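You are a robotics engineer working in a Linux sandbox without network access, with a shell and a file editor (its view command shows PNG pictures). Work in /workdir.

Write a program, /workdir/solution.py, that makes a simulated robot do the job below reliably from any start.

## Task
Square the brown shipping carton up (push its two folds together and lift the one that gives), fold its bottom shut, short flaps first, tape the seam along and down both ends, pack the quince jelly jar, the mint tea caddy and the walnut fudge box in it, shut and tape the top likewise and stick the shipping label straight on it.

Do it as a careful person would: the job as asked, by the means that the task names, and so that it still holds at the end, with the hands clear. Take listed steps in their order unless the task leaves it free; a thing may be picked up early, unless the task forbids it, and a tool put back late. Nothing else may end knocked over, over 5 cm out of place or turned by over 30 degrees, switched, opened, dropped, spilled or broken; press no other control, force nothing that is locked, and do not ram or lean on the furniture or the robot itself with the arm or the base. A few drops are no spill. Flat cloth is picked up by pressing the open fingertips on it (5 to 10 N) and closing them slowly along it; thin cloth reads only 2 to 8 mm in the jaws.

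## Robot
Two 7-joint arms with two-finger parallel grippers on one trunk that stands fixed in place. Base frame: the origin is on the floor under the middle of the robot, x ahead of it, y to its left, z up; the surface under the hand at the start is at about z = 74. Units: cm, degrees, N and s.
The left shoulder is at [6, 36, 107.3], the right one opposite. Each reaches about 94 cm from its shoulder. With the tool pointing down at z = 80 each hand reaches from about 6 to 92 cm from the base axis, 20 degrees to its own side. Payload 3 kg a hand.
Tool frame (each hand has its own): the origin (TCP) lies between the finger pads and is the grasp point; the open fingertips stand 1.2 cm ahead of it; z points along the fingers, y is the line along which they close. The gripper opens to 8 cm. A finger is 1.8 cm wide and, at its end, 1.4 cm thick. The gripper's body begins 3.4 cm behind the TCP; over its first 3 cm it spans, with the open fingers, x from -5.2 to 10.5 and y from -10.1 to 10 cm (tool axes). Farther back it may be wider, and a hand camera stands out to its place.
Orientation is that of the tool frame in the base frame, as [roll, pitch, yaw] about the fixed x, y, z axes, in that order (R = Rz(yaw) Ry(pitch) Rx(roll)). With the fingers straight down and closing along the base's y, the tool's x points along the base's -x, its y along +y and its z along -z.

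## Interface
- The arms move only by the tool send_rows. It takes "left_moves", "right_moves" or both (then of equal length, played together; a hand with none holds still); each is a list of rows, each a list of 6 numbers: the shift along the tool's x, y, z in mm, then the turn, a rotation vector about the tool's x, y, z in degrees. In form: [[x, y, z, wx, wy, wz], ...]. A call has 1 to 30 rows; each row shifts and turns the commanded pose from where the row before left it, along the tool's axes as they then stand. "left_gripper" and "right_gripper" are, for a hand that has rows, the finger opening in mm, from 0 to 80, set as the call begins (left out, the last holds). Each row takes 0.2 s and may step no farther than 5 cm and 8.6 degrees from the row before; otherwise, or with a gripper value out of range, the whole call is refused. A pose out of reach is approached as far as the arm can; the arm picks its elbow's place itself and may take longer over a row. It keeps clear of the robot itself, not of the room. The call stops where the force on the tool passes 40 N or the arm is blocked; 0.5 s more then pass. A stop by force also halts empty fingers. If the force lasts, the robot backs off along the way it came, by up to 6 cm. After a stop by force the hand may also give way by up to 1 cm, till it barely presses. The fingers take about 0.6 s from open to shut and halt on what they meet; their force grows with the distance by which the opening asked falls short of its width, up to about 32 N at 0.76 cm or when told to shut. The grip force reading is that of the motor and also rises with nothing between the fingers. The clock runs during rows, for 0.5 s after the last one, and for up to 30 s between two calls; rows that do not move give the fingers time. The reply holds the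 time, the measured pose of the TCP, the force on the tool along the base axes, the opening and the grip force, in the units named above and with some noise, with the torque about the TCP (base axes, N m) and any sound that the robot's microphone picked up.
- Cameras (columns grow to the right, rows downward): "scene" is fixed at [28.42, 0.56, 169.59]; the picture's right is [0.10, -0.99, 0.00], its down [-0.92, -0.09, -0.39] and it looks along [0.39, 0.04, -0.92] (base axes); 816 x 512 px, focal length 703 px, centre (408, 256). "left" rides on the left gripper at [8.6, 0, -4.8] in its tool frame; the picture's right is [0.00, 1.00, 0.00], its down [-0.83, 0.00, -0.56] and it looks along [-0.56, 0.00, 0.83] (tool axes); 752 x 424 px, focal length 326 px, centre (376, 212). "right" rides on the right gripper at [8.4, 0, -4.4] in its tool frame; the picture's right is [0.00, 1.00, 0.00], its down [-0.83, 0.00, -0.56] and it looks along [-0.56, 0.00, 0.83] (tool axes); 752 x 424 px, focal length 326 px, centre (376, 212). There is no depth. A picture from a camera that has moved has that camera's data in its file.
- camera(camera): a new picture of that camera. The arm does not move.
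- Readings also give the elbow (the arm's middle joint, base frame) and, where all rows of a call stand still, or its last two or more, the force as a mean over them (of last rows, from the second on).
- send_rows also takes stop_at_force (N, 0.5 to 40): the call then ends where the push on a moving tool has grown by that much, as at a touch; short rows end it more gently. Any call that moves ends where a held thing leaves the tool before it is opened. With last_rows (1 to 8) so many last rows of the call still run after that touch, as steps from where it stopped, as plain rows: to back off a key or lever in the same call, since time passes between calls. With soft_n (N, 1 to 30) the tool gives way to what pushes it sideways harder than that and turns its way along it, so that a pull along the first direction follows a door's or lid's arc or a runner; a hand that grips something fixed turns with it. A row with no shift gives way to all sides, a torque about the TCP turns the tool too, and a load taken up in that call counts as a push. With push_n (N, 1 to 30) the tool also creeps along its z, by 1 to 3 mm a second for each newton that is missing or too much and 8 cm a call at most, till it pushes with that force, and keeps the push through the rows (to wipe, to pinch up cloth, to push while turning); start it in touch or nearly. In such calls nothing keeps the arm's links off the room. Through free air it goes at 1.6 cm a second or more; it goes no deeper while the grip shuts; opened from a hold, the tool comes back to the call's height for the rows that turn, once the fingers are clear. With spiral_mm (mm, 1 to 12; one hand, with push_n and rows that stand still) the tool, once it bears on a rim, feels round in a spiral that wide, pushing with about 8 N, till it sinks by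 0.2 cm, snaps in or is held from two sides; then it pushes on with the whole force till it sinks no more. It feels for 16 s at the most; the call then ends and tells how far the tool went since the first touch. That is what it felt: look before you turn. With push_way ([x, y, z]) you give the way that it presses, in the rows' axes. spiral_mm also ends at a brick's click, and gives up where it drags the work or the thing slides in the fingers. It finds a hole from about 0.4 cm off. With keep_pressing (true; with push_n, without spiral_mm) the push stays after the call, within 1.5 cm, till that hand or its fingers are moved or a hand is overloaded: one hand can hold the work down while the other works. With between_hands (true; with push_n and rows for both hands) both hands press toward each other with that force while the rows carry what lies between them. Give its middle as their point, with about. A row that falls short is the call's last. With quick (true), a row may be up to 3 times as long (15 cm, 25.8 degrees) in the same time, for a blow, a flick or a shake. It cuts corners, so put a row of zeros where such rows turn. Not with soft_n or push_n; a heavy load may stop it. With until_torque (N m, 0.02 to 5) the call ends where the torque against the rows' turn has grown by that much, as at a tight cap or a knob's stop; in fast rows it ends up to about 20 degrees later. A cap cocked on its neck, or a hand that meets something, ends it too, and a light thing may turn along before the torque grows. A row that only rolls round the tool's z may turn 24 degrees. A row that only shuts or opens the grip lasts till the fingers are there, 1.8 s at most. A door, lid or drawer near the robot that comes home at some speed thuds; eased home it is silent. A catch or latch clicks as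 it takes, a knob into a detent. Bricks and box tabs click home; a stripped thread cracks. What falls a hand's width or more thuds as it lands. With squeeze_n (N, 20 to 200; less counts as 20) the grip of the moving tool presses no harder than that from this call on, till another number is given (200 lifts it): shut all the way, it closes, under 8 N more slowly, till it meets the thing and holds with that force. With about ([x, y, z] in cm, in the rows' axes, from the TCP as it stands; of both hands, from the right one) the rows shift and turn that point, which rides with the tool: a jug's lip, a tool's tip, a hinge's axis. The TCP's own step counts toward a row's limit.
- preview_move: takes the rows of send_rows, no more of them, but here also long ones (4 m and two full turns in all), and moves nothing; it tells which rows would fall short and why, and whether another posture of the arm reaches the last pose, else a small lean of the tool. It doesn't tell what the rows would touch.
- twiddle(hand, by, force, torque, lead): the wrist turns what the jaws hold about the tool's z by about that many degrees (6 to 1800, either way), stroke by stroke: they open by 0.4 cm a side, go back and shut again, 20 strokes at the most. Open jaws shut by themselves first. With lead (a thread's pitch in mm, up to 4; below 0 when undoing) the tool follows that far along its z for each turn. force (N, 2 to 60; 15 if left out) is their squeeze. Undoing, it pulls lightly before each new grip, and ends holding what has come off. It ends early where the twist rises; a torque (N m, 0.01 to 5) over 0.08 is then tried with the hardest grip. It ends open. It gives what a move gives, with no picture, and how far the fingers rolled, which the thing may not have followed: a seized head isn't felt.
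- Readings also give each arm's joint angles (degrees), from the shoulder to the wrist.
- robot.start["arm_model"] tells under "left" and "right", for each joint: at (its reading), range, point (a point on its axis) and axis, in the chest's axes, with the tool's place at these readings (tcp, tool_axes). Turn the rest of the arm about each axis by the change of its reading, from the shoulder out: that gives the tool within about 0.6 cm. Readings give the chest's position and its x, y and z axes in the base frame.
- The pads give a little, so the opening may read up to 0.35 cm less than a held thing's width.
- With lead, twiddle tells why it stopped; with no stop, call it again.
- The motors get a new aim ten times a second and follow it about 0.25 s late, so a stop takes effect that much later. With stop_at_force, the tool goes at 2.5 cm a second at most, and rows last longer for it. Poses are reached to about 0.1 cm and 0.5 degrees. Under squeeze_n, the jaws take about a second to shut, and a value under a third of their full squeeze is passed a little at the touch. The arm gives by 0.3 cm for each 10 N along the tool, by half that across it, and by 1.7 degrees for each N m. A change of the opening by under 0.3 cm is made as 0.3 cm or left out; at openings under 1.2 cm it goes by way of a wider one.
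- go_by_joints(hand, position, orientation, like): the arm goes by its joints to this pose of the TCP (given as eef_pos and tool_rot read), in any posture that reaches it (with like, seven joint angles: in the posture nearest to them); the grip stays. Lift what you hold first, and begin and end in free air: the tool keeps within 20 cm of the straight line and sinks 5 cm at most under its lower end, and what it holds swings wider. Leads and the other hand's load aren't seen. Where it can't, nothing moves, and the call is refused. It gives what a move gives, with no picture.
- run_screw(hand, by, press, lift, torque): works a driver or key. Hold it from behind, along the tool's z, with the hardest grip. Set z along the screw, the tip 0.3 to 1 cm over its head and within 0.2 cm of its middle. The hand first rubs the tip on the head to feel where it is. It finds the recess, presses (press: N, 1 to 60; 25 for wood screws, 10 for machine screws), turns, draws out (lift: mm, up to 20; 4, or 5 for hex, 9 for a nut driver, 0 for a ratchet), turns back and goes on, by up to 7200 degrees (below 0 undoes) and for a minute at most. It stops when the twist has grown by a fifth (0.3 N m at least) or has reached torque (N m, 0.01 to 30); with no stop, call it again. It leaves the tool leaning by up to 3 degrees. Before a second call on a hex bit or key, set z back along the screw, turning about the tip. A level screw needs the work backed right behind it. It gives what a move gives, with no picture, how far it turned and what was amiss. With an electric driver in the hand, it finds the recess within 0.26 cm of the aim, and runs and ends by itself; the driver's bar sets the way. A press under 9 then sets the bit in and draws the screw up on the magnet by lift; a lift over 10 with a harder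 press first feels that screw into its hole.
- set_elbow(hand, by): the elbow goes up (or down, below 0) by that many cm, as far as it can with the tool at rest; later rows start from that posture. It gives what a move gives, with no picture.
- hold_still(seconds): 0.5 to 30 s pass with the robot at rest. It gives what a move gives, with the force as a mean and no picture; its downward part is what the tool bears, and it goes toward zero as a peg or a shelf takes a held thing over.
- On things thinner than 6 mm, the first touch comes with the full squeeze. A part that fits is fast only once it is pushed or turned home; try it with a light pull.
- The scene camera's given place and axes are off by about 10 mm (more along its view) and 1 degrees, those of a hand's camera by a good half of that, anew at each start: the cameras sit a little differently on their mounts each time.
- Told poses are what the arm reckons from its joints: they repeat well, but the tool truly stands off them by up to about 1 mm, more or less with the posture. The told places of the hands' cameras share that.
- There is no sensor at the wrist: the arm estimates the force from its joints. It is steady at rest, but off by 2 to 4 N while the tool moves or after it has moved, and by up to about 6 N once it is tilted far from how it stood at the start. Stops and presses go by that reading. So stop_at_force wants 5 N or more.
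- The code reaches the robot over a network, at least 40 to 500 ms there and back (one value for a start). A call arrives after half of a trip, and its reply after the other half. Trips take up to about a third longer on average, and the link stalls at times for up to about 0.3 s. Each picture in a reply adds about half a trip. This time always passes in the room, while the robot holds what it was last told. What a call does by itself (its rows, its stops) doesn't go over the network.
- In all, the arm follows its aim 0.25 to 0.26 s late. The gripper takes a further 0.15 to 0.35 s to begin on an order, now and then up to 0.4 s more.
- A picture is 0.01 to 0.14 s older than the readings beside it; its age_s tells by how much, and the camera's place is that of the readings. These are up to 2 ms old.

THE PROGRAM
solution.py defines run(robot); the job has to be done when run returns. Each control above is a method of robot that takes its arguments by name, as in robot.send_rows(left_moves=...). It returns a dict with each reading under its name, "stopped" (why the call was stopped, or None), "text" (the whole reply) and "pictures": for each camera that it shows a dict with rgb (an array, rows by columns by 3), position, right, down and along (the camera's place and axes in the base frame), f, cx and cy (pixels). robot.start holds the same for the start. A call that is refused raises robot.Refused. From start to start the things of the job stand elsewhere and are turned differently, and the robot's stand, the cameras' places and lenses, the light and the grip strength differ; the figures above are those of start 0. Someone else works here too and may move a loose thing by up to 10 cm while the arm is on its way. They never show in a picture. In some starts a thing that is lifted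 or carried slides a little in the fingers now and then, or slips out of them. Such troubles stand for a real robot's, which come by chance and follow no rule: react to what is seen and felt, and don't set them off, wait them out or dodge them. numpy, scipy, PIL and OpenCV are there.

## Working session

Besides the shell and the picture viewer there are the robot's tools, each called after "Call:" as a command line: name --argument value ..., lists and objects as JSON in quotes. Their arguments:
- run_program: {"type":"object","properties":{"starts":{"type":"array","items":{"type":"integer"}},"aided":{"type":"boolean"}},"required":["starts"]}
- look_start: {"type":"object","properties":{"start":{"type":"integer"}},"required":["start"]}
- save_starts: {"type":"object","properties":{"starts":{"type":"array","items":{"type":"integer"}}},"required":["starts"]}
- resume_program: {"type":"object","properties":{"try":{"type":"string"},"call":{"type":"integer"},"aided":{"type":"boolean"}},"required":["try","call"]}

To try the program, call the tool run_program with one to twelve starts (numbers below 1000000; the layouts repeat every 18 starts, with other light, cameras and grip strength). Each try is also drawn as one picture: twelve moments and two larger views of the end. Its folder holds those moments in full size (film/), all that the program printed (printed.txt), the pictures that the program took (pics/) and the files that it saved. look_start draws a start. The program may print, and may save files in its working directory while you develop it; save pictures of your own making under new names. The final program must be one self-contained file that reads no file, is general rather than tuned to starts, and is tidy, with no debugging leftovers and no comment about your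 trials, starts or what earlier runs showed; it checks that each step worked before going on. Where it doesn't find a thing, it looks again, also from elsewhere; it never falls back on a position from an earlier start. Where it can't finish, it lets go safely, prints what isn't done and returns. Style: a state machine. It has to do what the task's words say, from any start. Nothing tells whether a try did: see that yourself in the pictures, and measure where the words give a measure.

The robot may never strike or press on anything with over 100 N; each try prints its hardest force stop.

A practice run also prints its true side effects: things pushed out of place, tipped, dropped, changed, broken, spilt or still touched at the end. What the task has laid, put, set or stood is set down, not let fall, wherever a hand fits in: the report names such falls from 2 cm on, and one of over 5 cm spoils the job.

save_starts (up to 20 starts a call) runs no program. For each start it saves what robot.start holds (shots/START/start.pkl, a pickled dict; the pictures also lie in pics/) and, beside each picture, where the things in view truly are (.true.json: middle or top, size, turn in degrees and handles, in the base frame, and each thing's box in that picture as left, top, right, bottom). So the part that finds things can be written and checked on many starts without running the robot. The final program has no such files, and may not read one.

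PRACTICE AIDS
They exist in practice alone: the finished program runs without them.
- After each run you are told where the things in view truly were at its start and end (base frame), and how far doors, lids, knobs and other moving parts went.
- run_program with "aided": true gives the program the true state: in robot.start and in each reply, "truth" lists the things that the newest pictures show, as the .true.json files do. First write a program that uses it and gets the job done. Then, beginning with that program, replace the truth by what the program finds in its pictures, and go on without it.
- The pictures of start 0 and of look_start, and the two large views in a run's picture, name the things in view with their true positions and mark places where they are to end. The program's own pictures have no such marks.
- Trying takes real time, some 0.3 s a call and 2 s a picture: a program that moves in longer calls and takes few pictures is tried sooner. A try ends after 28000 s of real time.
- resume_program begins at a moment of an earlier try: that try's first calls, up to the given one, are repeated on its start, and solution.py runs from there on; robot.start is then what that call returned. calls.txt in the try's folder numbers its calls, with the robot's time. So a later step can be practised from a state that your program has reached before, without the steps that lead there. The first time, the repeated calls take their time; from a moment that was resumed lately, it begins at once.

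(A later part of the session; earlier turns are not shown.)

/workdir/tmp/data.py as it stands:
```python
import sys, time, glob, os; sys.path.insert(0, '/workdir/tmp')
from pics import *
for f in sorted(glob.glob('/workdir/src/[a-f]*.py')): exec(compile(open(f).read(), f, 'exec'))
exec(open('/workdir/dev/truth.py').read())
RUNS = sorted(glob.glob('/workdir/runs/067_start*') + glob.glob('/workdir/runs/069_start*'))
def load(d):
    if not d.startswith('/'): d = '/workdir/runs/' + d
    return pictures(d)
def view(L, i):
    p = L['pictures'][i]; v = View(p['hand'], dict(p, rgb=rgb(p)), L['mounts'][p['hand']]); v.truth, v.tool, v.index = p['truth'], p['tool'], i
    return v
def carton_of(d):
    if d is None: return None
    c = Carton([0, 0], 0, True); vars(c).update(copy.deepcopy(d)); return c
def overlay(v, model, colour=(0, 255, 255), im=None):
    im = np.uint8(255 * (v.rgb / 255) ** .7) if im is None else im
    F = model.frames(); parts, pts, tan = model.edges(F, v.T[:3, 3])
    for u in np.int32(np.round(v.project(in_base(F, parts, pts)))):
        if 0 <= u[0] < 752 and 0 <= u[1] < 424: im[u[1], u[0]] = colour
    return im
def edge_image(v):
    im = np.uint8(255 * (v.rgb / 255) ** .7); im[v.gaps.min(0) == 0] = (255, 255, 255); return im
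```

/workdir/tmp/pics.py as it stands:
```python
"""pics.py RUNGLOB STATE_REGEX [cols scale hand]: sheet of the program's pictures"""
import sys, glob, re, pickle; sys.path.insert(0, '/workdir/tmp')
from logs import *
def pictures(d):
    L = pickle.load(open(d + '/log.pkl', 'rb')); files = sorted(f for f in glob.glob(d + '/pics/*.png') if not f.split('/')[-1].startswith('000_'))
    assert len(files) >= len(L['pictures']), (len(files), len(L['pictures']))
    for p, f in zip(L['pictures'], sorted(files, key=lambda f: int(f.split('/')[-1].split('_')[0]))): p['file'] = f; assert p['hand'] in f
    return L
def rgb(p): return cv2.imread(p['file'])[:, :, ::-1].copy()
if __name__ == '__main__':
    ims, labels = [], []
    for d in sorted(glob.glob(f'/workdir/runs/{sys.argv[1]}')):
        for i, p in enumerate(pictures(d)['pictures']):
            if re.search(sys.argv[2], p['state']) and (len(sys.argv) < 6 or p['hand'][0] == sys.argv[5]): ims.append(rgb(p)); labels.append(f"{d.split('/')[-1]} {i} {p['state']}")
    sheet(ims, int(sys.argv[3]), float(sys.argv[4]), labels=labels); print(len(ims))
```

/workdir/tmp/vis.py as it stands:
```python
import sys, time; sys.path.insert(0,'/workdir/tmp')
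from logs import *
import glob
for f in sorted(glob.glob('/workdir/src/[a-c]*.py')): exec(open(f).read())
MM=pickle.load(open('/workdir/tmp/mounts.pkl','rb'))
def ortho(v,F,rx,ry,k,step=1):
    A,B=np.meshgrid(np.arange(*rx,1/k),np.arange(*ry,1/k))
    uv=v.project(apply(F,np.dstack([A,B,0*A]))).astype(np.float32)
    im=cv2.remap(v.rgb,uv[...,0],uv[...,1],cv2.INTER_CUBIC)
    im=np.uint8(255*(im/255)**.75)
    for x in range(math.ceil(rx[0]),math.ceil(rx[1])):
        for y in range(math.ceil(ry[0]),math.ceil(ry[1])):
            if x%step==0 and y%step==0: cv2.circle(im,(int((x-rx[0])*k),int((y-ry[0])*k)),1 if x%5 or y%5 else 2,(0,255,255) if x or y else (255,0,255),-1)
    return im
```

```bash
cd /workdir && sed -n 381,745p src/g_job.py
```

```text
        if arms.move(right=grip, step=.5, stop_at_force=12):
            raise Setback('the fingers came down on the gun')
        if not 1.8 < arms.grip('right', 0, squeeze_n=200) < 2.7:
            raise Setback('the fingers missed the handle')
        if self.gun_place is None or apart(grip, self.gun_place)[0] > 2.5:
            self.gun_place = grip @ pose(X)
        self.held = 'gun'
        arms.carry(right=[shifted(grip, z * Z) for z in (.3, 1, 14)])
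        return 'align_gun'

    def align_gun(self):
        """Measures how the gun sits in the fingers. If its nose has sagged, the other hand pushes it back."""
        arms, depth = self.arms, GUN_GRIP[2, 3] - BOARD
        arms.carry(right=GUN_CARRY, rest=2)
        for pushes in range(4):
            sag = find_sag(self.snap('right'), arms.at('right'))
            if pushes == 3 or sag is not None and sag < 2.5:
                break
            if pushes and sag is not None:
                depth -= PROD * sin(min(sag, 6))
            arms.move(left=prod_pose(12), spin=7, grip=10)
            arms.move(left=prod_pose(depth), step=.3, rest=2, stop_at_force=18)
            arms.move(left=prod_pose(12), step=2)
        if pushes:
            arms.park('left')
        if sag is None or abs(sag) > 5:
            raise Setback('the gun does not sit straight in the fingers')
        self.sag = sag
        return 'tape'

    def tape(self):
        """Runs one strip up the far end, along the seam and down the near end. Tape that takes hold is heard to rip."""
        arms = self.arms
        self.see_carton('left')
        if not self.stands_at(0, 2):
            return 'return_gun'
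        C = self.carton.T
        gun = functools.partial(gun_pose, C, self.sag)
        arms.move(left=seam_hold_pose(C, -8, 16, 35), grip=80)
        arms.move(left=seam_hold_pose(C, -8, 7, 35), step=.6)
        arms.move(left=seam_hold_pose(C, -8, 6.2, 35), step=.3, rest=2, grip=40)
        arms.move(left=seam_hold_pose(C, -8, 4.5, 35), step=.3)
        idle = self.tape_far_end(gun)
        arms.sounds.clear()
        arms.move(left=seam_hold_pose(C, -8, 4.7, 35), step=.3)
        arms.stroke('right', -10.4 * C[:3, 0], -Z, 12.5, idle)
        arms.nudge('left', 4 * Z - 2 * C[:3, 0], step=.6)
        arms.park('left')
        arms.stroke('right', -10.7 * C[:3, 0], -Z, 12.5, idle)
        self.carton.flaps[0], self.carton.taped[0] = 90, True
        self.ends_taped = self.tape_near_end(gun)
        return 'return_gun'

    def tape_far_end(self, gun):
        """Rolls the tape up the far end and onto the top. Returns the hand's force reading out of touch.

        A weak grip gives before the roller presses hard enough. Where the tape does not take, it is dabbed on.
        """
        arms = self.arms
        arms.sounds.clear()
        for x in (11.7, 11.2, 10.7):
            arms.carry(right=[gun(14.5, 9, -10), gun(14.5, 1.05, -10)])
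            for stretches, z in enumerate((1.05, 2.9, 4.7), 1):
                arms.move(right=gun(x, z, -10), step=.3, rest=2)
                for step in (1, 2):
                    if arms.rips() < stretches:
                        arms.move(right=gun(13.2, z, -10), step=.5)
                        arms.move(right=gun(x - .5, z, -10), step=step, rest=2)
            arms.move(right=[gun(12.9, 5.2, -10), gun(12.7, 7.6, -10), gun(10.4, 7.6, -6)], step=.35, spin=1, rest=2)
            if arms.rips() >= 3:
                idle = arms.force('right')
                arms.move(right=gun(10.4, 4.5, -6), step=.2, stop_at_force=6)
                if arms.rips() >= 3:
                    return idle
        raise Setback('the tape did not take hold on the far end')

    def tape_near_end(self, gun):
        """Rolls the tape down the near end and tears it off. Tells whether it took hold there in one piece."""
        arms, C, before = self.arms, self.carton.T, len(self.arms.sounds)
        arms.nudge('right', 1.2 * Z, step=.4)
        arms.move(right=[gun(-11.2, 6.8, 15), gun(-11.7, 7.1, 32), gun(-12, 7.4, 46), gun(-12.4, 7.3, 60)], step=.6, spin=4)
        arms.move(left=seam_hold_pose(C, 4.7, 13, 6), grip=60)
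        arms.move(left=seam_hold_pose(C, 4.7, 6, 6), step=1)
        arms.move(left=seam_hold_pose(C, 4.7, 4.6, 6), step=.3)
        arms.move(right=gun(-14, 6, 65), step=.6, spin=4)
        for force in (8, 11, 14):
            arms.move(right=gun(-13.6, 4.4, 75), step=.6, spin=4, rest=3)
            idle = arms.force('right')
            arms.stroke('right', 0 * Z, C[:3, 0], force, idle, lead_in=9)
            arms.stroke('right', -2.9 * Z, C[:3, 0], force, idle, step=.25, lead_in=0)
            arms.nudge('right', -2 * C[:3, 0], step=.6)
            if len(arms.sounds) > before:
                break
        arms.nudge('left', 9 * Z, step=2)
        arms.park('left')
        arms.carry(right=[gun(-15, 8, 60), gun(-12, 14, 20)])
        return arms.sounds[:before + 1] == ['rip'] * (before + 1)

    def return_gun(self):
        arms, place = self.arms, self.gun_place
        try:
            arms.carry(right=GUN_CARRY)
        except OutOfReach:
            arms.jump('right', GUN_CARRY, GUN_JOINTS)
        arms.carry(right=[shifted(place, 14 * Z), shifted(place, 3 * Z)])
        arms.move(right=shifted(place, -.6 * Z), step=.3, stop_at_force=9)
        arms.grip('right', 45)
        self.held, self.things['gun'] = None, place @ np.linalg.inv(GUN_GRIP)
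        arms.nudge('right', 14 * Z, step=2)
        arms.park('right')
        return 'check_tape'

    def check_tape(self):
        carton = self.see_carton()
        carton.taped[0] = carton.taped[0] and is_taped(self.views, carton)
        if not (carton.taped[0] and self.ends_taped):
            return 'fold_long_flaps'
        bottom = self.end == 'bottom'
        self.done.add('taping the ' + self.end)
        return 'tip_over' if bottom else 'take_label'

    # ------------------------------------------------------------ gifts

    def pick_gift(self):
        arms, name = self.arms, self.due
        if name is None:
            self.done.add('packing the gifts')
            return 'raise_flaps'
        if not self.stands_at(0, 1.5):
            self.shove(self.site)
        berth = BERTHS[name]
        hold = pose(np.add(berth.grip, BOARD * Z), gift_tool(name))

        def grip_of(T):
            return level(T[:3, 3], wrap(yaw_of(T if name == 'fudge' else self.things['gift board']), 180)) @ hold

        grip = grip_of(self.see_thing(name, 'left', lambda T: shifted(grip_of(T), 10 * Z)))
        self.grasp_gift(grip, 10 * berth.width + 16)
        arms.move(left=self.off_wall(lifted(grip, TABLE + 19.5 + berth.grip[2])), step=2)
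        return 'put_gift'

    def grasp_gift(self, grip, gape):
        arms, name, berth = self.arms, self.due, BERTHS[self.due]
        if clearance(apply(grip, hand_points(8)), {'wall': self.things['wall']}) < 0:
            raise Setback(f'the {name} is too near the wall')
        arms.move(left=shifted(grip, 4.5 * Z), step=2, grip=gape)
        if arms.move(left=grip, step=.5, stop_at_force=10):
            raise Setback(f'the fingers came down on the {name}')
        for opening in berth.openings:
            if arms.grip('left', opening, squeeze_n=20) > berth.width - 1 and arms.holds('left', 7.5):
                self.held, self.gift_place = name, grip
                return
        raise Setback(f'the fingers missed the {name}')

    def put_gift(self):
        arms, name = self.arms, self.held
        above, *way = packing_poses(self.see_carton('right').T, name)
        arms.park('right')
        arms.move(left=above, step=2, spin=5)
        arms.move(left=way, step=.5, stop_at_force=12)
        if arms.at('left')[2, 3] > way[-1][2, 3] + 2:
            arms.move(left=lifted(arms.aim['left'], above[2, 3]), step=1.5)
            raise Setback(f'the {name} met something on its way down')
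        arms.grip('left', 10 * arms.width('left') + 9)
        self.held = None
        arms.move(left=way[-2::-1] + [above], step=1)
        return 'check_gift'

    def check_gift(self):
        """Looks down into the carton for the gift that is due."""
        name, C = self.due, self.carton.T
        berth = C @ pose([*np.subtract(BERTHS[name].way[-1], BERTHS[name].grip)[:2], 1.5 * CARD - LID - BOARD])
        views = []
        for above in [packing_poses(C, name)[0]] + [C @ pose([x, y, 22], DOWN) for x, y in ((4, -2), (1, 3))]:
            views += self.look(left=above)
            if find_thing(name, views, berth, 2.5, 20, shaded=True) is not None:
                self.packed.append(name)
                return 'pick_gift'
        return 'seek_gift'

    def searches(self):
        """Yields views, a place and a reach: for the carton's inside, the flap that gifts are carried over, and the table."""
        C, floor = self.carton.T, TABLE - BOARD / 2
        views = [view for y in (-3, 5) for view in self.look(left=C @ pose([-2, y, 26], DOWN))]
        yield views, lifted(C, floor), 9
        yield views, C @ pose([0, WIDTH + FLAP / 2, LONG_HINGE + 1 - BOARD]), 10
        for x, toward in itertools.product((-8, 4), ([4, -22], [16, 0], [4, 22])):
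            eye = self.things['gift board'][:2, 3] + [x - self.visit, 0]
            target = [*eye + toward, floor]
            yield self.look(left=sight([*eye, 106], target)), pose(target), (24, 18)

    def seek_gift(self):
        """Looks for a gift that got away."""
        name, C = self.due, self.see_carton().T
        self.arms.park('right')
        found = {}
        for where in self.searches():
            found.update(find_lost_gift(name, *where))
            if max(found.values(), default=0) > .8:
                break
        if not found:
            raise Setback(f'the {name} is not where it can be seen')
        gift = max(found, key=found.get)
        if (abs(local(C, gift.T[:3, 3])[:2]) < (LENGTH, WIDTH)).all():
            self.packed.append(name)
            return 'pick_gift'
        self.locate(name, gift.T)
        return 'pick_toppled_gift' if isinstance(gift, Toppled) else 'pick_gift'

    def pick_toppled_gift(self):
        """Takes a toppled gift in a way that the hand has room for. The carton makes way if it has to."""
        name, board = self.due, self.things['gift board']
        T = self.see_thing(name, 'left', lambda T: sight([T[0, 3] - 7, board[1, 3], 104], T[:3, 3]), Toppled)
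        others = {other: place for other, place in self.things.items() if other not in self.packed + [name]}
        yaw, lean, slide = toppled_approach(T, self.carton, others, self.edge)
        if slide.any():
            self.shove(self.carton.place + slide)
            return 'seek_gift'
        grip, self.held_by_lid = T @ toppled_grip(yaw, lean), abs(yaw) < 45 and lean > 0
        self.reach_out(grip, rolled_joints(grip))
        self.grasp_gift(grip, 80)
        return 'set_gift_down'

    def set_gift_down(self):
        """Stands a toppled gift up beside the gift board. One that is not held by its lid is laid there, to be taken anew."""
        board, grip = self.things['gift board'], self.gift_place
        self.draw_back()
        if self.held_by_lid:
            self.release_gift(righting_pose(board, self.held), RIGHTING_JOINTS)
        else:
            self.release_gift(pose(board[:3, 3] + [4, 17, RADIUS], grip[:3, :3]), rolled_joints(grip))
        return 'seek_gift'

    def release_gift(self, T, like):
        self.reach_out(T, like)
        self.arms.move(left=shifted(T, 3 * Z), step=2)
        self.arms.move(left=shifted(T, -.4 * Z), step=.3, stop_at_force=8)
        self.arms.grip('left', 80)
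        self.held = None
        self.arms.move(left=T @ pose(-5 * Z), step=1.5)
        self.draw_back()

    def reach_out(self, T, like):
        """Brings the left hand above a pose, in a posture like the given one."""
        first, *way = detour(self.things['gift board'], T)
        self.arms.jump('left', first, like)
        self.arms.move(left=way, step=2)

    def draw_back(self):
        """Brings the left hand back from the work, into its easy posture."""
        way = detour(self.things['gift board'], self.arms.aim['left'])
        self.arms.move(left=way[::-1], step=2)
        self.arms.jump('left', pose(way[0][:3, 3], DOWN), EASY_JOINTS['left'])

    # ------------------------------------------------------------ label

    def take_label(self):
        """Pinches the end of the label that stands out from the feeder and peels it off."""
        arms = self.arms
        arms.park('left')
        end = pose([-LABEL[0], 0, LABEL[2]])
        L = self.see_thing('label', 'right', lambda T: T @ end @ pose(14 * Z, DOWN)) @ end
        arms.jump('right', label_pose(L, -3, 14, 52), LABEL_JOINTS)
        arms.move(right=label_pose(L, -2.5, 5, 52), step=1.5, grip=26)
        if arms.move(right=[label_pose(L, x, 0, 52) for x in (-2, 1.5)], step=.5, stop_at_force=12):
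            raise Setback('the fingers ran into the label feeder')
        arms.move(right=label_pose(L, 1.6, 1, 52), step=.25, rest=4, grip=0, squeeze_n=200)
        self.held = 'label'
        arms.move(right=[label_pose(L, x, z, 52) for x, z in ((3, 4), (5, 8))], step=.5)
        arms.move(right=label_pose(L, 4, 14, 52), step=1)
        return 'stick_label'

    def stick_label(self):
        """Lets the label's free end touch down on the right long flap and lays the rest down behind it."""
        arms = self.arms
        F = self.see_carton('left').T @ pose([0, -3.7, LID])
        arms.move(right=label_pose(F, -2.4, 12, 62), step=1.5)
        arms.move(right=[label_pose(F, *at) for at in ((-2.4, 6.5, 62), (-2.6, 5.2, 62), (-3.2, 3.8, 60), (-3.6, 2.6, 54), (-3.8, 2, 48))],
                  step=.4, spin=2)
        arms.grip('right', 12)
        self.held = None
        arms.move(right=[label_pose(F, x, z, 48) for x, z in ((-8, 2), (-10, 5))], step=.3)
        arms.move(right=label_pose(F, -10, 18, 48))
        arms.jump('right', PARK['right'], EASY_JOINTS['right'])
        return 'smooth_label'

    def smooth_label(self):
        arms = self.arms
        carton = self.see_carton()
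        label = find_stuck_label(self.views, carton)
        if label is None:
            return 'take_label'
        arms.park('left')
        spots = [label @ pose([x, 0, TIP], DOWN) for x in np.linspace(4.7, -4.7, 7)]
        arms.move(right=shifted(spots[0], 6 * Z), grip=30)
        arms.move(right=shifted(spots[0], Z), step=1)
        if not arms.nudge('right', -2 * Z, step=.2, stop_at_force=6):
            raise Setback('the fingers did not meet the label')
        touch = arms.aim['right'][2, 3]
        arms.move(right=[lifted(T, touch + z) for T in spots for z in (.9, -.3, -.3, .9)], step=.4)
        arms.nudge('right', 16 * Z, step=3)
        return 'check_label'

    def check_label(self):
        carton = self.see_carton()
        label = find_stuck_label(self.views, carton)
        if label is not None and abs(wrap(yaw_of(label) - carton.yaw, 180)) < 8:
            self.done.add('sticking the label on')
        return None

    # ------------------------------------------------------------ setbacks

    def recover(self, state):
        """Brings the hands up out of the work and names the state to go on with."""
        arms = self.arms
        arms.wait(1)
        carrier = 'left' if self.held in GIFTS else 'right'
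        if self.held is None or self.held != 'label' and not arms.holds(carrier):
            self.held = carrier = None
        arms.settle()
        for hand in HANDS:
            if hand != carrier:
                arms.grip(hand, max(30, 10 * arms.width(hand) + 6))
            T = arms.aim[hand] @ pose(-1.5 * Z * (hand != carrier))
            low = lifted(T, max(T[2, 3], LOW))
            with contextlib.suppress(OutOfReach):
                arms.move(**{hand: [T, low, self.off_wall(low), self.off_wall(lifted(T, max(T[2, 3], 110)))]}, step=1.5)
        arms.park(*(hand for hand in HANDS if hand != carrier))
        return (RESUME_HOLDING if self.held else RESUME_EMPTY).get(state, state)

    def let_go(self):
        """Puts back what a hand still holds and clears the work."""
        if self.held == 'gun':
            self.return_gun()
        elif self.held in GIFTS:
            self.draw_back()
            self.release_gift(self.gift_place, rolled_joints(self.gift_place))
        self.arms.park(*HANDS)


def run(robot):
    job, state, visits, trouble = Job(robot), 'survey', collections.Counter(), None
    while state:
        stage = state, job.end, len(job.packed)
        job.visit = visits[stage]
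        visits[stage] += 1
        if job.visit == VISITS:
            break
        try:
            state = getattr(job, state)()
        except Setback as setback:
            trouble = setback
            for attempt in range(3):
                with contextlib.suppress(Setback):
                    state = job.recover(state)
                    break
    with contextlib.suppress(Setback):
        job.let_go()
    undone = [step for step in STEPS if step not in job.done]
    print(f'Not done: {", ".join(undone)}. Last trouble: {trouble}.' if undone else 'The carton is packed, taped and labelled.')
```

```bash
cd /workdir && export OMP_NUM_THREADS=1 && cat tmp/lab.py && python3 tmp/lab.py '098*' && cat tmp/legs.py && cat dev/trace.py dev/shadow.py
```

```text
import sys; sys.path.insert(0,'/workdir/tmp')
from vis import *
from pics import pictures, rgb
ims=[];labels=[]
for d in sorted(sum((glob.glob(f'/workdir/runs/{a}') for a in sys.argv[1:]),[])):
    L=pictures(d)
    f=[f for f in L['finds'] if f['kind']=='carton' and f['state']=='check_label']
    if not f: continue
    f=f[0]; c=Carton([0,0],0,False); vars(c).update(f['out'])
    p=L['pictures'][f['views'][1]]; v=View(p['hand'],dict(p,rgb=rgb(p)),L['mounts'][p['hand']])
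    ims.append(ortho(v,c.T@pose([0,0,LID],np.diag([1.,-1,-1])),(-12.5,12.5),(-9,9),16,step=100)); labels.append(d[-9:])
sheet(ims,4,1,labels=labels)
import sys; sys.path.insert(0,'/workdir/tmp')
from vis import *
from pics import pictures, rgb
exec(open('/workdir/dev/truth.py').read())
ims=[];labels=[]
for d in sorted(glob.glob(f'/workdir/runs/{sys.argv[1]}*')):
    L=pictures(d)
    f=[f for f in L['finds'] if f['kind']=='carton' and f['state']=='spread_flaps']
    if not f: continue
    f=f[0]; c=Carton([0,0],0,False); vars(c).update(f['out']); c=c.facing(90)
    for k,s in ((0,1),(1,-1)):
        p=L['pictures'][f['views'][k]]; v=View(p['hand'],dict(p,rgb=rgb(p)),L['mounts'][p['hand']])
        F=c.T@pose([11.35*s,0,0],np.column_stack([s*Y,-Z,-s*X]))
        ims.append(ortho(v,F,(-8,8),(-5,6.5),16,step=1)); labels.append(d[-2:]+p['hand'])
sheet(ims,6,1,labels=labels)


# ---- dev: logging
import pickle, sys, time
LOG = dict(pictures=[], finds=[]); TRACE = open('trace.txt', 'w'); JOB = []
def note(*a): print(*a, file=TRACE, flush=True)
def fmt(v, n=1): return ','.join(f'%.{n}f' % x for x in v)
_call, _snap, _init = Arms.call, Job.snap, Job.__init__
NCALL = [0]
def call(self, control, **a):
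    n = len(self.sounds); NCALL[0] += 1
    try: s = _call(self, control, **a)
    except Setback as e:
        note('   REFUSED', control, e); raise
    r = self.reading; f = sys._getframe(1)
    while f.f_back and not isinstance(f.f_locals.get('self'), Job): f = f.f_back
    hands = [h for h in HANDS if h + '_moves' in a or a.get('hand') == h] or HANDS
    note(' #%d %.0fs %s:%d' % (NCALL[0], r['t'], f.f_code.co_name, f.f_lineno), 'JUMP' * (control == 'go_by_joints'), *[f"{h[0].upper()} {fmt(r[h + '_eef_pos'])} F{fmt(r[h + '_ft_force'], 0)} w{r[h + '_grip_width']:.2f}/{r[h + '_gripper_force']:.0f} q{fmt(r[h + '_joint angles'], 0)} e{r[h + '_elbow'][1]:.0f}" for h in hands],
         *self.sounds[n:], 'STOP ' + s[:150] if s else '', *[l[:140] for l in r['text'].split('\n') if 'reach' in l or 'short' in l])
    return s
def snap(self, hand):
    r = self.arms.robot.camera(camera=hand); p = r['pictures'][hand]; NCALL[0] += 1
    v = View(hand, p, self.mounts[hand]); v.truth = r.get('truth'); v.tool = self.arms.at(hand); v.index = len(LOG['pictures'])
    LOG['pictures'].append(dict({k: x for k, x in p.items() if k != 'rgb'}, hand=hand, truth=v.truth, tool=v.tool, width=self.arms.width(hand), state=STATE[0], call=NCALL[0],
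                                other=self.arms.at('left' if hand == 'right' else 'right')))
    return v
def init(self, robot):
    _init(self, robot); JOB[:] = [self]
Arms.call, Job.snap, Job.__init__ = call, snap, init
STATE = ['']
def dump():
    j = JOB[0]; LOG['mounts'] = j.mounts
    pickle.dump(LOG, open('log.pkl', 'wb'))
def plain(x): return copy.deepcopy(vars(x)) if isinstance(x, Carton) else x
SAVES = {}
def traced(name):
    f = getattr(Job, name)
    def g(self, *a):
        if name != 'recover':
            STATE[0] = name
            SAVES[NCALL[0]] = name, copy.deepcopy({k: plain(v) for k, v in vars(self).items() if k not in ('arms', 'views')})
            LOG['saves'] = SAVES
        note('==', name, self.visit, 'after call', NCALL[0])
        try: return f(self, *a)
        except Setback as e:
            note('!! SETBACK', name, str(e)[:200]); print('!', name, '#%d' % NCALL[0], str(e)[:90]); raise
        finally: dump()
    setattr(Job, name, g)
for _n in STATES_DEV: traced(_n)
def peek(job):
    T = {}
    for cam in ('left', 'right', 'scene'):
        T.update({t['name']: t for t in job.arms.robot.camera(camera=cam).get('truth') or []}); NCALL[0] += 1
    return show(true_carton(T, job.carton)) + ' FL' + fmt(job.arms.force('left'), 0) + ' FR' + fmt(job.arms.force('right'), 0)


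# ---- dev: real vision, logged beside the truth if there is any
_fc, _ft, _it = find_carton, find_thing, is_taped
LAST, _bo = [0], borne_out
def borne_out(m, views):
    s = _bo(m, views); LAST[0] = s, merit(m, views, 2)[1][0]
    return s
def logged(kind, views, guess, out, text):
    LOG['finds'].append(dict(kind=kind, views=[v.index for v in views], guess=plain(guess), out=plain(out), state=STATE[0])); note('   >', kind, text)
    return out
def find_carton(views, guess, *a):
    t0 = time.time(); c = _fc(views, guess, *a); M = merged(views); text = show(c) + (' sh%.2f' % borne_out(c, views) if c else '') + ' t%.0f' % (time.time() - t0)
    t = M and true_carton(M, c or guess)
    if t:
        text += '  TRUE ' + show(t)
        if c is None or np.linalg.norm(c.place - t.place) > .4 or abs(wrap(c.yaw - t.yaw)) > 1.5 or abs(c.flaps[0] - t.flaps[0])[1::2].max() > 8: print('? carton', STATE[0], '#%d' % NCALL[0], text)
        inside = [f"{n} {fmt(local(t.T, M[TN[n]]['centre']))} t{M[TN[n]].get('tilt')}" for n in GIFTS if TN[n] in M and np.linalg.norm(M[TN[n]]['centre'][:2] - t.place) < 14]
        if inside and STATE[0] == 'fold_long_flaps': note('   > gifts', *inside)
    elif c is None: print('? carton None', STATE[0], '#%d' % NCALL[0])
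    return logged('carton', views, guess, c, text)
def find_thing(name, views, guess, *a, **k):
    T = _ft(name, views, guess, *a, **k); U = true_thing(name, merged(views))
    text = k.get('kind', Thing).__name__[:3] + ' ' + ('None' if T is None else '%s y%.1f' % (fmt(T[:3, 3]), yaw_of(T))) + ' sh%.2f col%.2f' % LAST[0]
    if U is not None: text += '  TRUE %s y%.1f t%s' % (fmt(U[:2, 3]), yaw_of(U), merged(views)[TN[name]].get('tilt'))
    if STATE[0] != 'seek_gift' and (T is None or U is not None and np.linalg.norm(T[:2, 3] - U[:2, 3]) > .5): print('?', name, STATE[0], '#%d' % NCALL[0], text)
    if STATE[0] == 'check_label' and T is not None: c = JOB[0].carton; print('label', fmt(local(c.T, T[:3, 3])[:2]), '%.1f' % wrap(yaw_of(T) - c.yaw, 180))
    return logged(name, views, guess, T, text)
def is_taped(views, carton):
    r = _it(views, carton)
    if not r: print('? tape')
    return logged('tape', views, carton, r, r)
_tape, _fs = Job.tape, find_sag
def find_sag(view, tool):
    s = _fs(view, tool); r = true_roller(merged([view]), tool); note('   > sag', s, r is not None and fmt(r))
    if s is None or abs(s) > 2.5: print('sag', s and round(s, 1), '#%d' % NCALL[0])
    return s
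def roller_note(job):
    if job.arms.robot.start.get('truth'):
        v = job.snap('right'); r = true_roller(merged([v]), v.tool); note('   > roller', r is not None and fmt(r), 'sag %.1f' % job.sag)
        if r is None or abs(r - ROLLER - (17 * sin(job.sag) + .2) * Z).max() > .65: print('? roller', '#%d' % NCALL[0], r)
def tape(self):
    roller_note(self); r = _tape(self); roller_note(self)
    return r
Job.tape = tape
```

View /workdir/tmp/m.png

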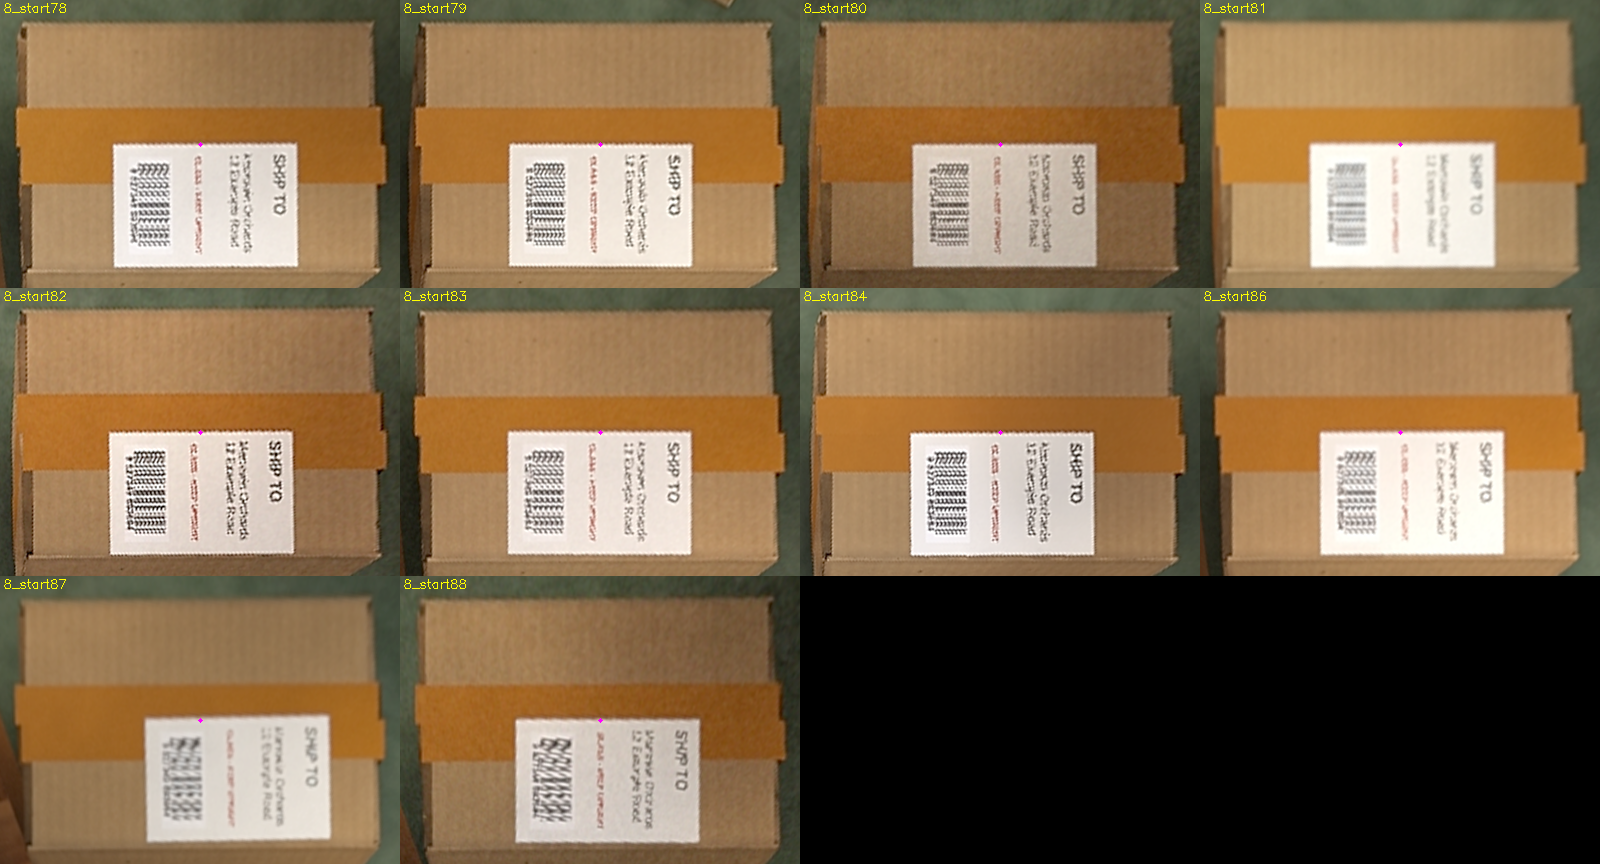

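```bash
cd /workdir && python3 build.py shadow && cp -r src tmp/src_104
```

```text
shadow 1907 lines
```

Call:
run_program --starts '[89,90,91,92,93,94,95,96,97,98,99,100]'

```text
start 89: the program ran to its end; ended at 1090 s after 390 calls; force stops 0; side effects: none; picture: runs/104_start89/film.png
truly, at the start (base frame, cm): brown shipping carton middle [74.2, 16.5, 74.2], turned -90.0 degrees; quince jelly jar middle [80.4, 35.1, 78.7], turned 79.0 degrees; brown shipping carton inside top [69.7, 16.5, 81.8], turned -90.0 degrees; mint tea caddy middle [71.1, 37.0, 78.9], turned 79.0 degrees; walnut fudge box middle [61.8, 38.8, 77.2], turned 79.0 degrees; shipping label middle [81.3, -18.5, 82.7], turned -92.0 degrees; brown shipping carton right bottom flap middle [65.7, -2.0, 74.4], turned to -0.0 degrees (shut 90.0, open 0.0); red tape gun middle [72.3, -30.5, 78.1], turned -2.0 degrees; brown shipping carton back bottom flap middle [65.3, 1.5, 75.1], turned to 0.0 degrees (shut 90.0, open 0.0); mailing board middle [74.0, -25.4, 74.6], turned -92.0 degrees; label feeder middle [83.9, -18.6, 78.9], turned -92.0 degrees; brown shipping carton right wall middle [74.2, -2.0, 74.4], turned to 2.0 degrees (shut 90.0, open 0.0); brown shipping carton back wall middle [74.2, 1.5, 75.1], turned to 178.0 degrees (shut 90.0, open 0.0); brown shipping carton back top flap middle [83.1, 1.5, 75.1], turned to 0.0 degrees (shut 90.0, open 0.0); gift board middle [71.1, 37.0, 74.6], turned 79.0 degrees; brown shipping carton front bottom flap middle [65.3, 16.5, 74.2], turned to 0.0 degrees (shut 90.0, open 0.0)
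truly, at the end (base frame, cm): brown shipping carton middle [66.6, 2.1, 79.2], turned 160.0 degrees; shipping label middle [67.6, 5.9, 84.5], turned -110.0 degrees; brown shipping carton right top flap middle [62.2, 11.9, 83.9], turned to 90.0 degrees (shut 90.0, open 0.0); brown shipping carton back top flap middle [70.2, 13.1, 84.3], turned to 90.3 degrees (shut 90.0, open 0.0); brown shipping carton right wall middle [58.5, 13.1, 79.2], turned to 88.6 degrees (shut 90.0, open 0.0); red tape gun middle [72.0, -31.0, 78.1], turned -3.0 degrees; brown shipping carton back wall middle [71.5, 16.7, 79.2], turned to 91.4 degrees (shut 90.0, open 0.0); gift board middle [71.1, 37.0, 74.6], turned 79.0 degrees; brown shipping carton front top flap middle [67.9, 5.7, 84.3], turned to 90.3 degrees (shut 90.0, open 0.0)
truly, parts that move: brown shipping carton right bottom flap turns from 90 (shut) to 0 (open) degrees: -0 at the start, -0 to 159.4 on the way, 89.7 at the end; brown shipping carton back bottom flap turns from 90 (shut) to 0 (open) degrees: 0 at the start, -1.4 to 90.3 on the way, 90 at the end; brown shipping carton right wall turns from 90 (shut) to 0 (open) degrees: 2 at the start, 2 to 135 on the way, 88.6 at the end; brown shipping carton back wall turns from 90 (shut) to 0 (open) degrees: 178 at the start, 45 to 178 on the way, 91.4 at the end; brown shipping carton back top flap turns from 90 (shut) to 0 (open) degrees: 0 at the start, -121.8 to 90.3 on the way, 90.3 at the end; brown shipping carton front bottom flap turns from 90 (shut) to 0 (open) degrees: 0 at the start, -1.9 to 90.3 on the way, 90 at the end; brown shipping carton left bottom flap turns from 90 (shut) to 0 (open) degrees: 0 at the start, -0.3 to 146.6 on the way, 89.7 at the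 end; brown shipping carton left wall turns from 90 (shut) to 0 (open) degrees: 2 at the start, 2 to 135 on the way, 88.6 at the end
sag 3.4 #102
label -0.2,-3.7 0.1
The carton is packed, taped and labelled.

start 90: the program ran to its end; ended at 1212 s after 387 calls; force stops 0; side effects: none; picture: runs/104_start90/film.png
truly, at the start (base frame, cm): brown shipping carton middle [64.2, 11.5, 74.2], turned -90.0 degrees; quince jelly jar middle [81.8, 33.3, 78.7], turned 83.0 degrees; brown shipping carton inside top [59.7, 11.5, 81.8], turned -90.0 degrees; mint tea caddy middle [72.4, 34.5, 78.9], turned 83.0 degrees; walnut fudge box middle [62.9, 35.7, 77.2], turned 83.0 degrees; shipping label middle [70.7, -21.8, 82.7], turned -86.0 degrees; brown shipping carton back bottom flap middle [55.3, -3.5, 75.1], turned to 0.0 degrees (shut 90.0, open 0.0); brown shipping carton back wall middle [64.2, -3.5, 75.1], turned to 178.0 degrees (shut 90.0, open 0.0); brown shipping carton front bottom flap middle [55.3, 11.5, 74.2], turned to 0.0 degrees (shut 90.0, open 0.0); brown shipping carton left bottom flap middle [55.7, 15.0, 74.8], turned to 0.0 degrees (shut 90.0, open 0.0); brown shipping carton back top flap middle [73.1, -3.5, 75.1], turned to 0.0 degrees (shut 90.0, open 0.0); label feeder middle [73.3, -21.6, 78.9], turned -86.0 degrees; mailing board middle [64.3, -29.5, 74.6], turned -86.0 degrees; brown shipping carton left wall middle [64.2, 15.0, 74.8], turned to 2.0 degrees (shut 90.0, open 0.0); red tape gun middle [63.2, -34.8, 78.1], turned 4.0 degrees; brown shipping carton front top flap middle [73.1, 11.5, 74.2], turned to 0.0 degrees (shut 90.0, open 0.0)
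truly, at the end (base frame, cm): brown shipping carton middle [60.0, -3.2, 79.2], turned -179.0 degrees; shipping label middle [59.8, 0.8, 84.5], turned -89.0 degrees; red tape gun middle [63.0, -34.9, 78.1], turned 4.0 degrees; brown shipping carton back top flap middle [59.6, 8.3, 84.3], turned to 90.3 degrees (shut 90.0, open 0.0); mailing board middle [64.3, -29.5, 74.6], turned -86.0 degrees; brown shipping carton back wall middle [59.5, 12.1, 79.2], turned to 91.4 degrees (shut 90.0, open 0.0); brown shipping carton right top flap middle [52.4, 4.4, 83.9], turned to 89.9 degrees (shut 90.0, open 0.0); label feeder middle [73.4, -21.6, 78.9], turned -86.0 degrees; gift board middle [72.4, 34.5, 74.6], turned 83.0 degrees; brown shipping carton left top flap middle [67.1, 4.4, 83.9], turned to 90.0 degrees (shut 90.0, open 0.0); brown shipping carton front top flap middle [60.0, 0.6, 84.3], turned to 90.3 degrees (shut 90.0, open 0.0)
truly, parts that move: brown shipping carton back bottom flap turns from 90 (shut) to 0 (open) degrees: 0 at the start, -1.4 to 90.4 on the way, 90 at the end; brown shipping carton back wall turns from 90 (shut) to 0 (open) degrees: 178 at the start, 45 to 178 on the way, 91.4 at the end; brown shipping carton front bottom flap turns from 90 (shut) to 0 (open) degrees: 0 at the start, -1.9 to 90.3 on the way, 90 at the end; brown shipping carton left bottom flap turns from 90 (shut) to 0 (open) degrees: 0 at the start, -1.2 to 149 on the way, 89.7 at the end; brown shipping carton back top flap turns from 90 (shut) to 0 (open) degrees: 0 at the start, -119.6 to 90.3 on the way, 90.3 at the end; brown shipping carton left wall turns from 90 (shut) to 0 (open) degrees: 2 at the start, 2 to 135 on the way, 88.6 at the end; brown shipping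 carton front top flap turns from 90 (shut) to 0 (open) degrees: 0 at the start, -120.6 to 90.3 on the way, 90.3 at the end; brown shipping carton right bottom flap turns from 90 (shut) to 0 (open) degrees: -0 at the start, -0 to 155.5 on the way, 89.7 at the end
label -0.1,-3.7 0.5
The carton is packed, taped and labelled.

start 91: the program ran to its end; ended at 1086 s after 392 calls; force stops 0; side effects: none; picture: runs/104_start91/film.png
truly, at the start (base frame, cm): brown shipping carton middle [69.2, 1.5, 74.2], turned -90.0 degrees; quince jelly jar middle [58.8, 23.1, 78.7], turned -93.0 degrees; brown shipping carton inside top [64.7, 1.5, 81.8], turned -90.0 degrees; mint tea caddy middle [68.3, 22.7, 78.9], turned -93.0 degrees; walnut fudge box middle [77.8, 22.2, 77.2], turned -93.0 degrees; shipping label middle [79.1, -33.8, 82.7], turned -95.0 degrees; brown shipping carton back bottom flap middle [60.3, -13.5, 75.1], turned to 0.0 degrees (shut 90.0, open 0.0); brown shipping carton back wall middle [69.2, -13.5, 75.1], turned to 178.0 degrees (shut 90.0, open 0.0); gift board middle [68.3, 22.7, 74.6], turned -93.0 degrees; brown shipping carton left bottom flap middle [60.7, 5.0, 74.8], turned to 0.0 degrees (shut 90.0, open 0.0); brown shipping carton front bottom flap middle [60.3, 1.5, 74.2], turned to 0.0 degrees (shut 90.0, open 0.0); brown shipping carton back top flap middle [78.1, -13.5, 75.1], turned to 0.0 degrees (shut 90.0, open 0.0); mailing board middle [71.5, -40.3, 74.6], turned -95.0 degrees; red tape gun middle [69.6, -45.3, 78.1], turned -5.0 degrees; brown shipping carton left wall middle [69.2, 5.0, 74.8], turned to 2.0 degrees (shut 90.0, open 0.0); label feeder middle [81.7, -34.0, 78.9], turned -95.0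 degrees
truly, at the end (base frame, cm): brown shipping carton middle [63.9, -13.2, 79.2], turned 174.0 degrees; shipping label middle [64.4, -9.3, 84.5], turned -96.0 degrees; brown shipping carton front top flap middle [64.3, -9.4, 84.3], turned to 90.3 degrees (shut 90.0, open 0.0); brown shipping carton right top flap middle [57.2, -4.7, 83.9], turned to 90.0 degrees (shut 90.0, open 0.0); red tape gun middle [69.0, -45.3, 78.1], turned -6.0 degrees; gift board middle [68.3, 22.7, 74.6], turned -93.0 degrees; mailing board middle [71.6, -40.3, 74.6], turned -95.0 degrees; brown shipping carton left top flap middle [71.8, -6.4, 83.9], turned to 90.0 degrees (shut 90.0, open 0.0); brown shipping carton right wall middle [53.4, -4.3, 79.2], turned to 88.5 degrees (shut 90.0, open 0.0)
truly, parts that move: brown shipping carton back bottom flap turns from 90 (shut) to 0 (open) degrees: 0 at the start, -1.4 to 90.4 on the way, 90 at the end; brown shipping carton back wall turns from 90 (shut) to 0 (open) degrees: 178 at the start, 45 to 178 on the way, 91.5 at the end; brown shipping carton left bottom flap turns from 90 (shut) to 0 (open) degrees: 0 at the start, -1.3 to 150.7 on the way, 89.7 at the end; brown shipping carton front bottom flap turns from 90 (shut) to 0 (open) degrees: 0 at the start, -2 to 90.4 on the way, 90 at the end; brown shipping carton back top flap turns from 90 (shut) to 0 (open) degrees: 0 at the start, -121.6 to 90.3 on the way, 90.3 at the end; brown shipping carton left wall turns from 90 (shut) to 0 (open) degrees: 2 at the start, 2 to 135 on the way, 88.5 at the end; brown shipping carton right bottom flap turns from 90 (shut) to 0 (open) degrees: -0 at the start, -0 to 152.7 on the way, 89.7 at the end; brown shipping carton right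 wall turns from 90 (shut) to 0 (open) degrees: 2 at the start, 2 to 135 on the way, 88.5 at the end
label 0.3,-3.8 0.3
The carton is packed, taped and labelled.

start 92: the program ran to its end; ended at 1295 s after 478 calls; force stops 0; side effects: none; picture: runs/104_start92/film.png
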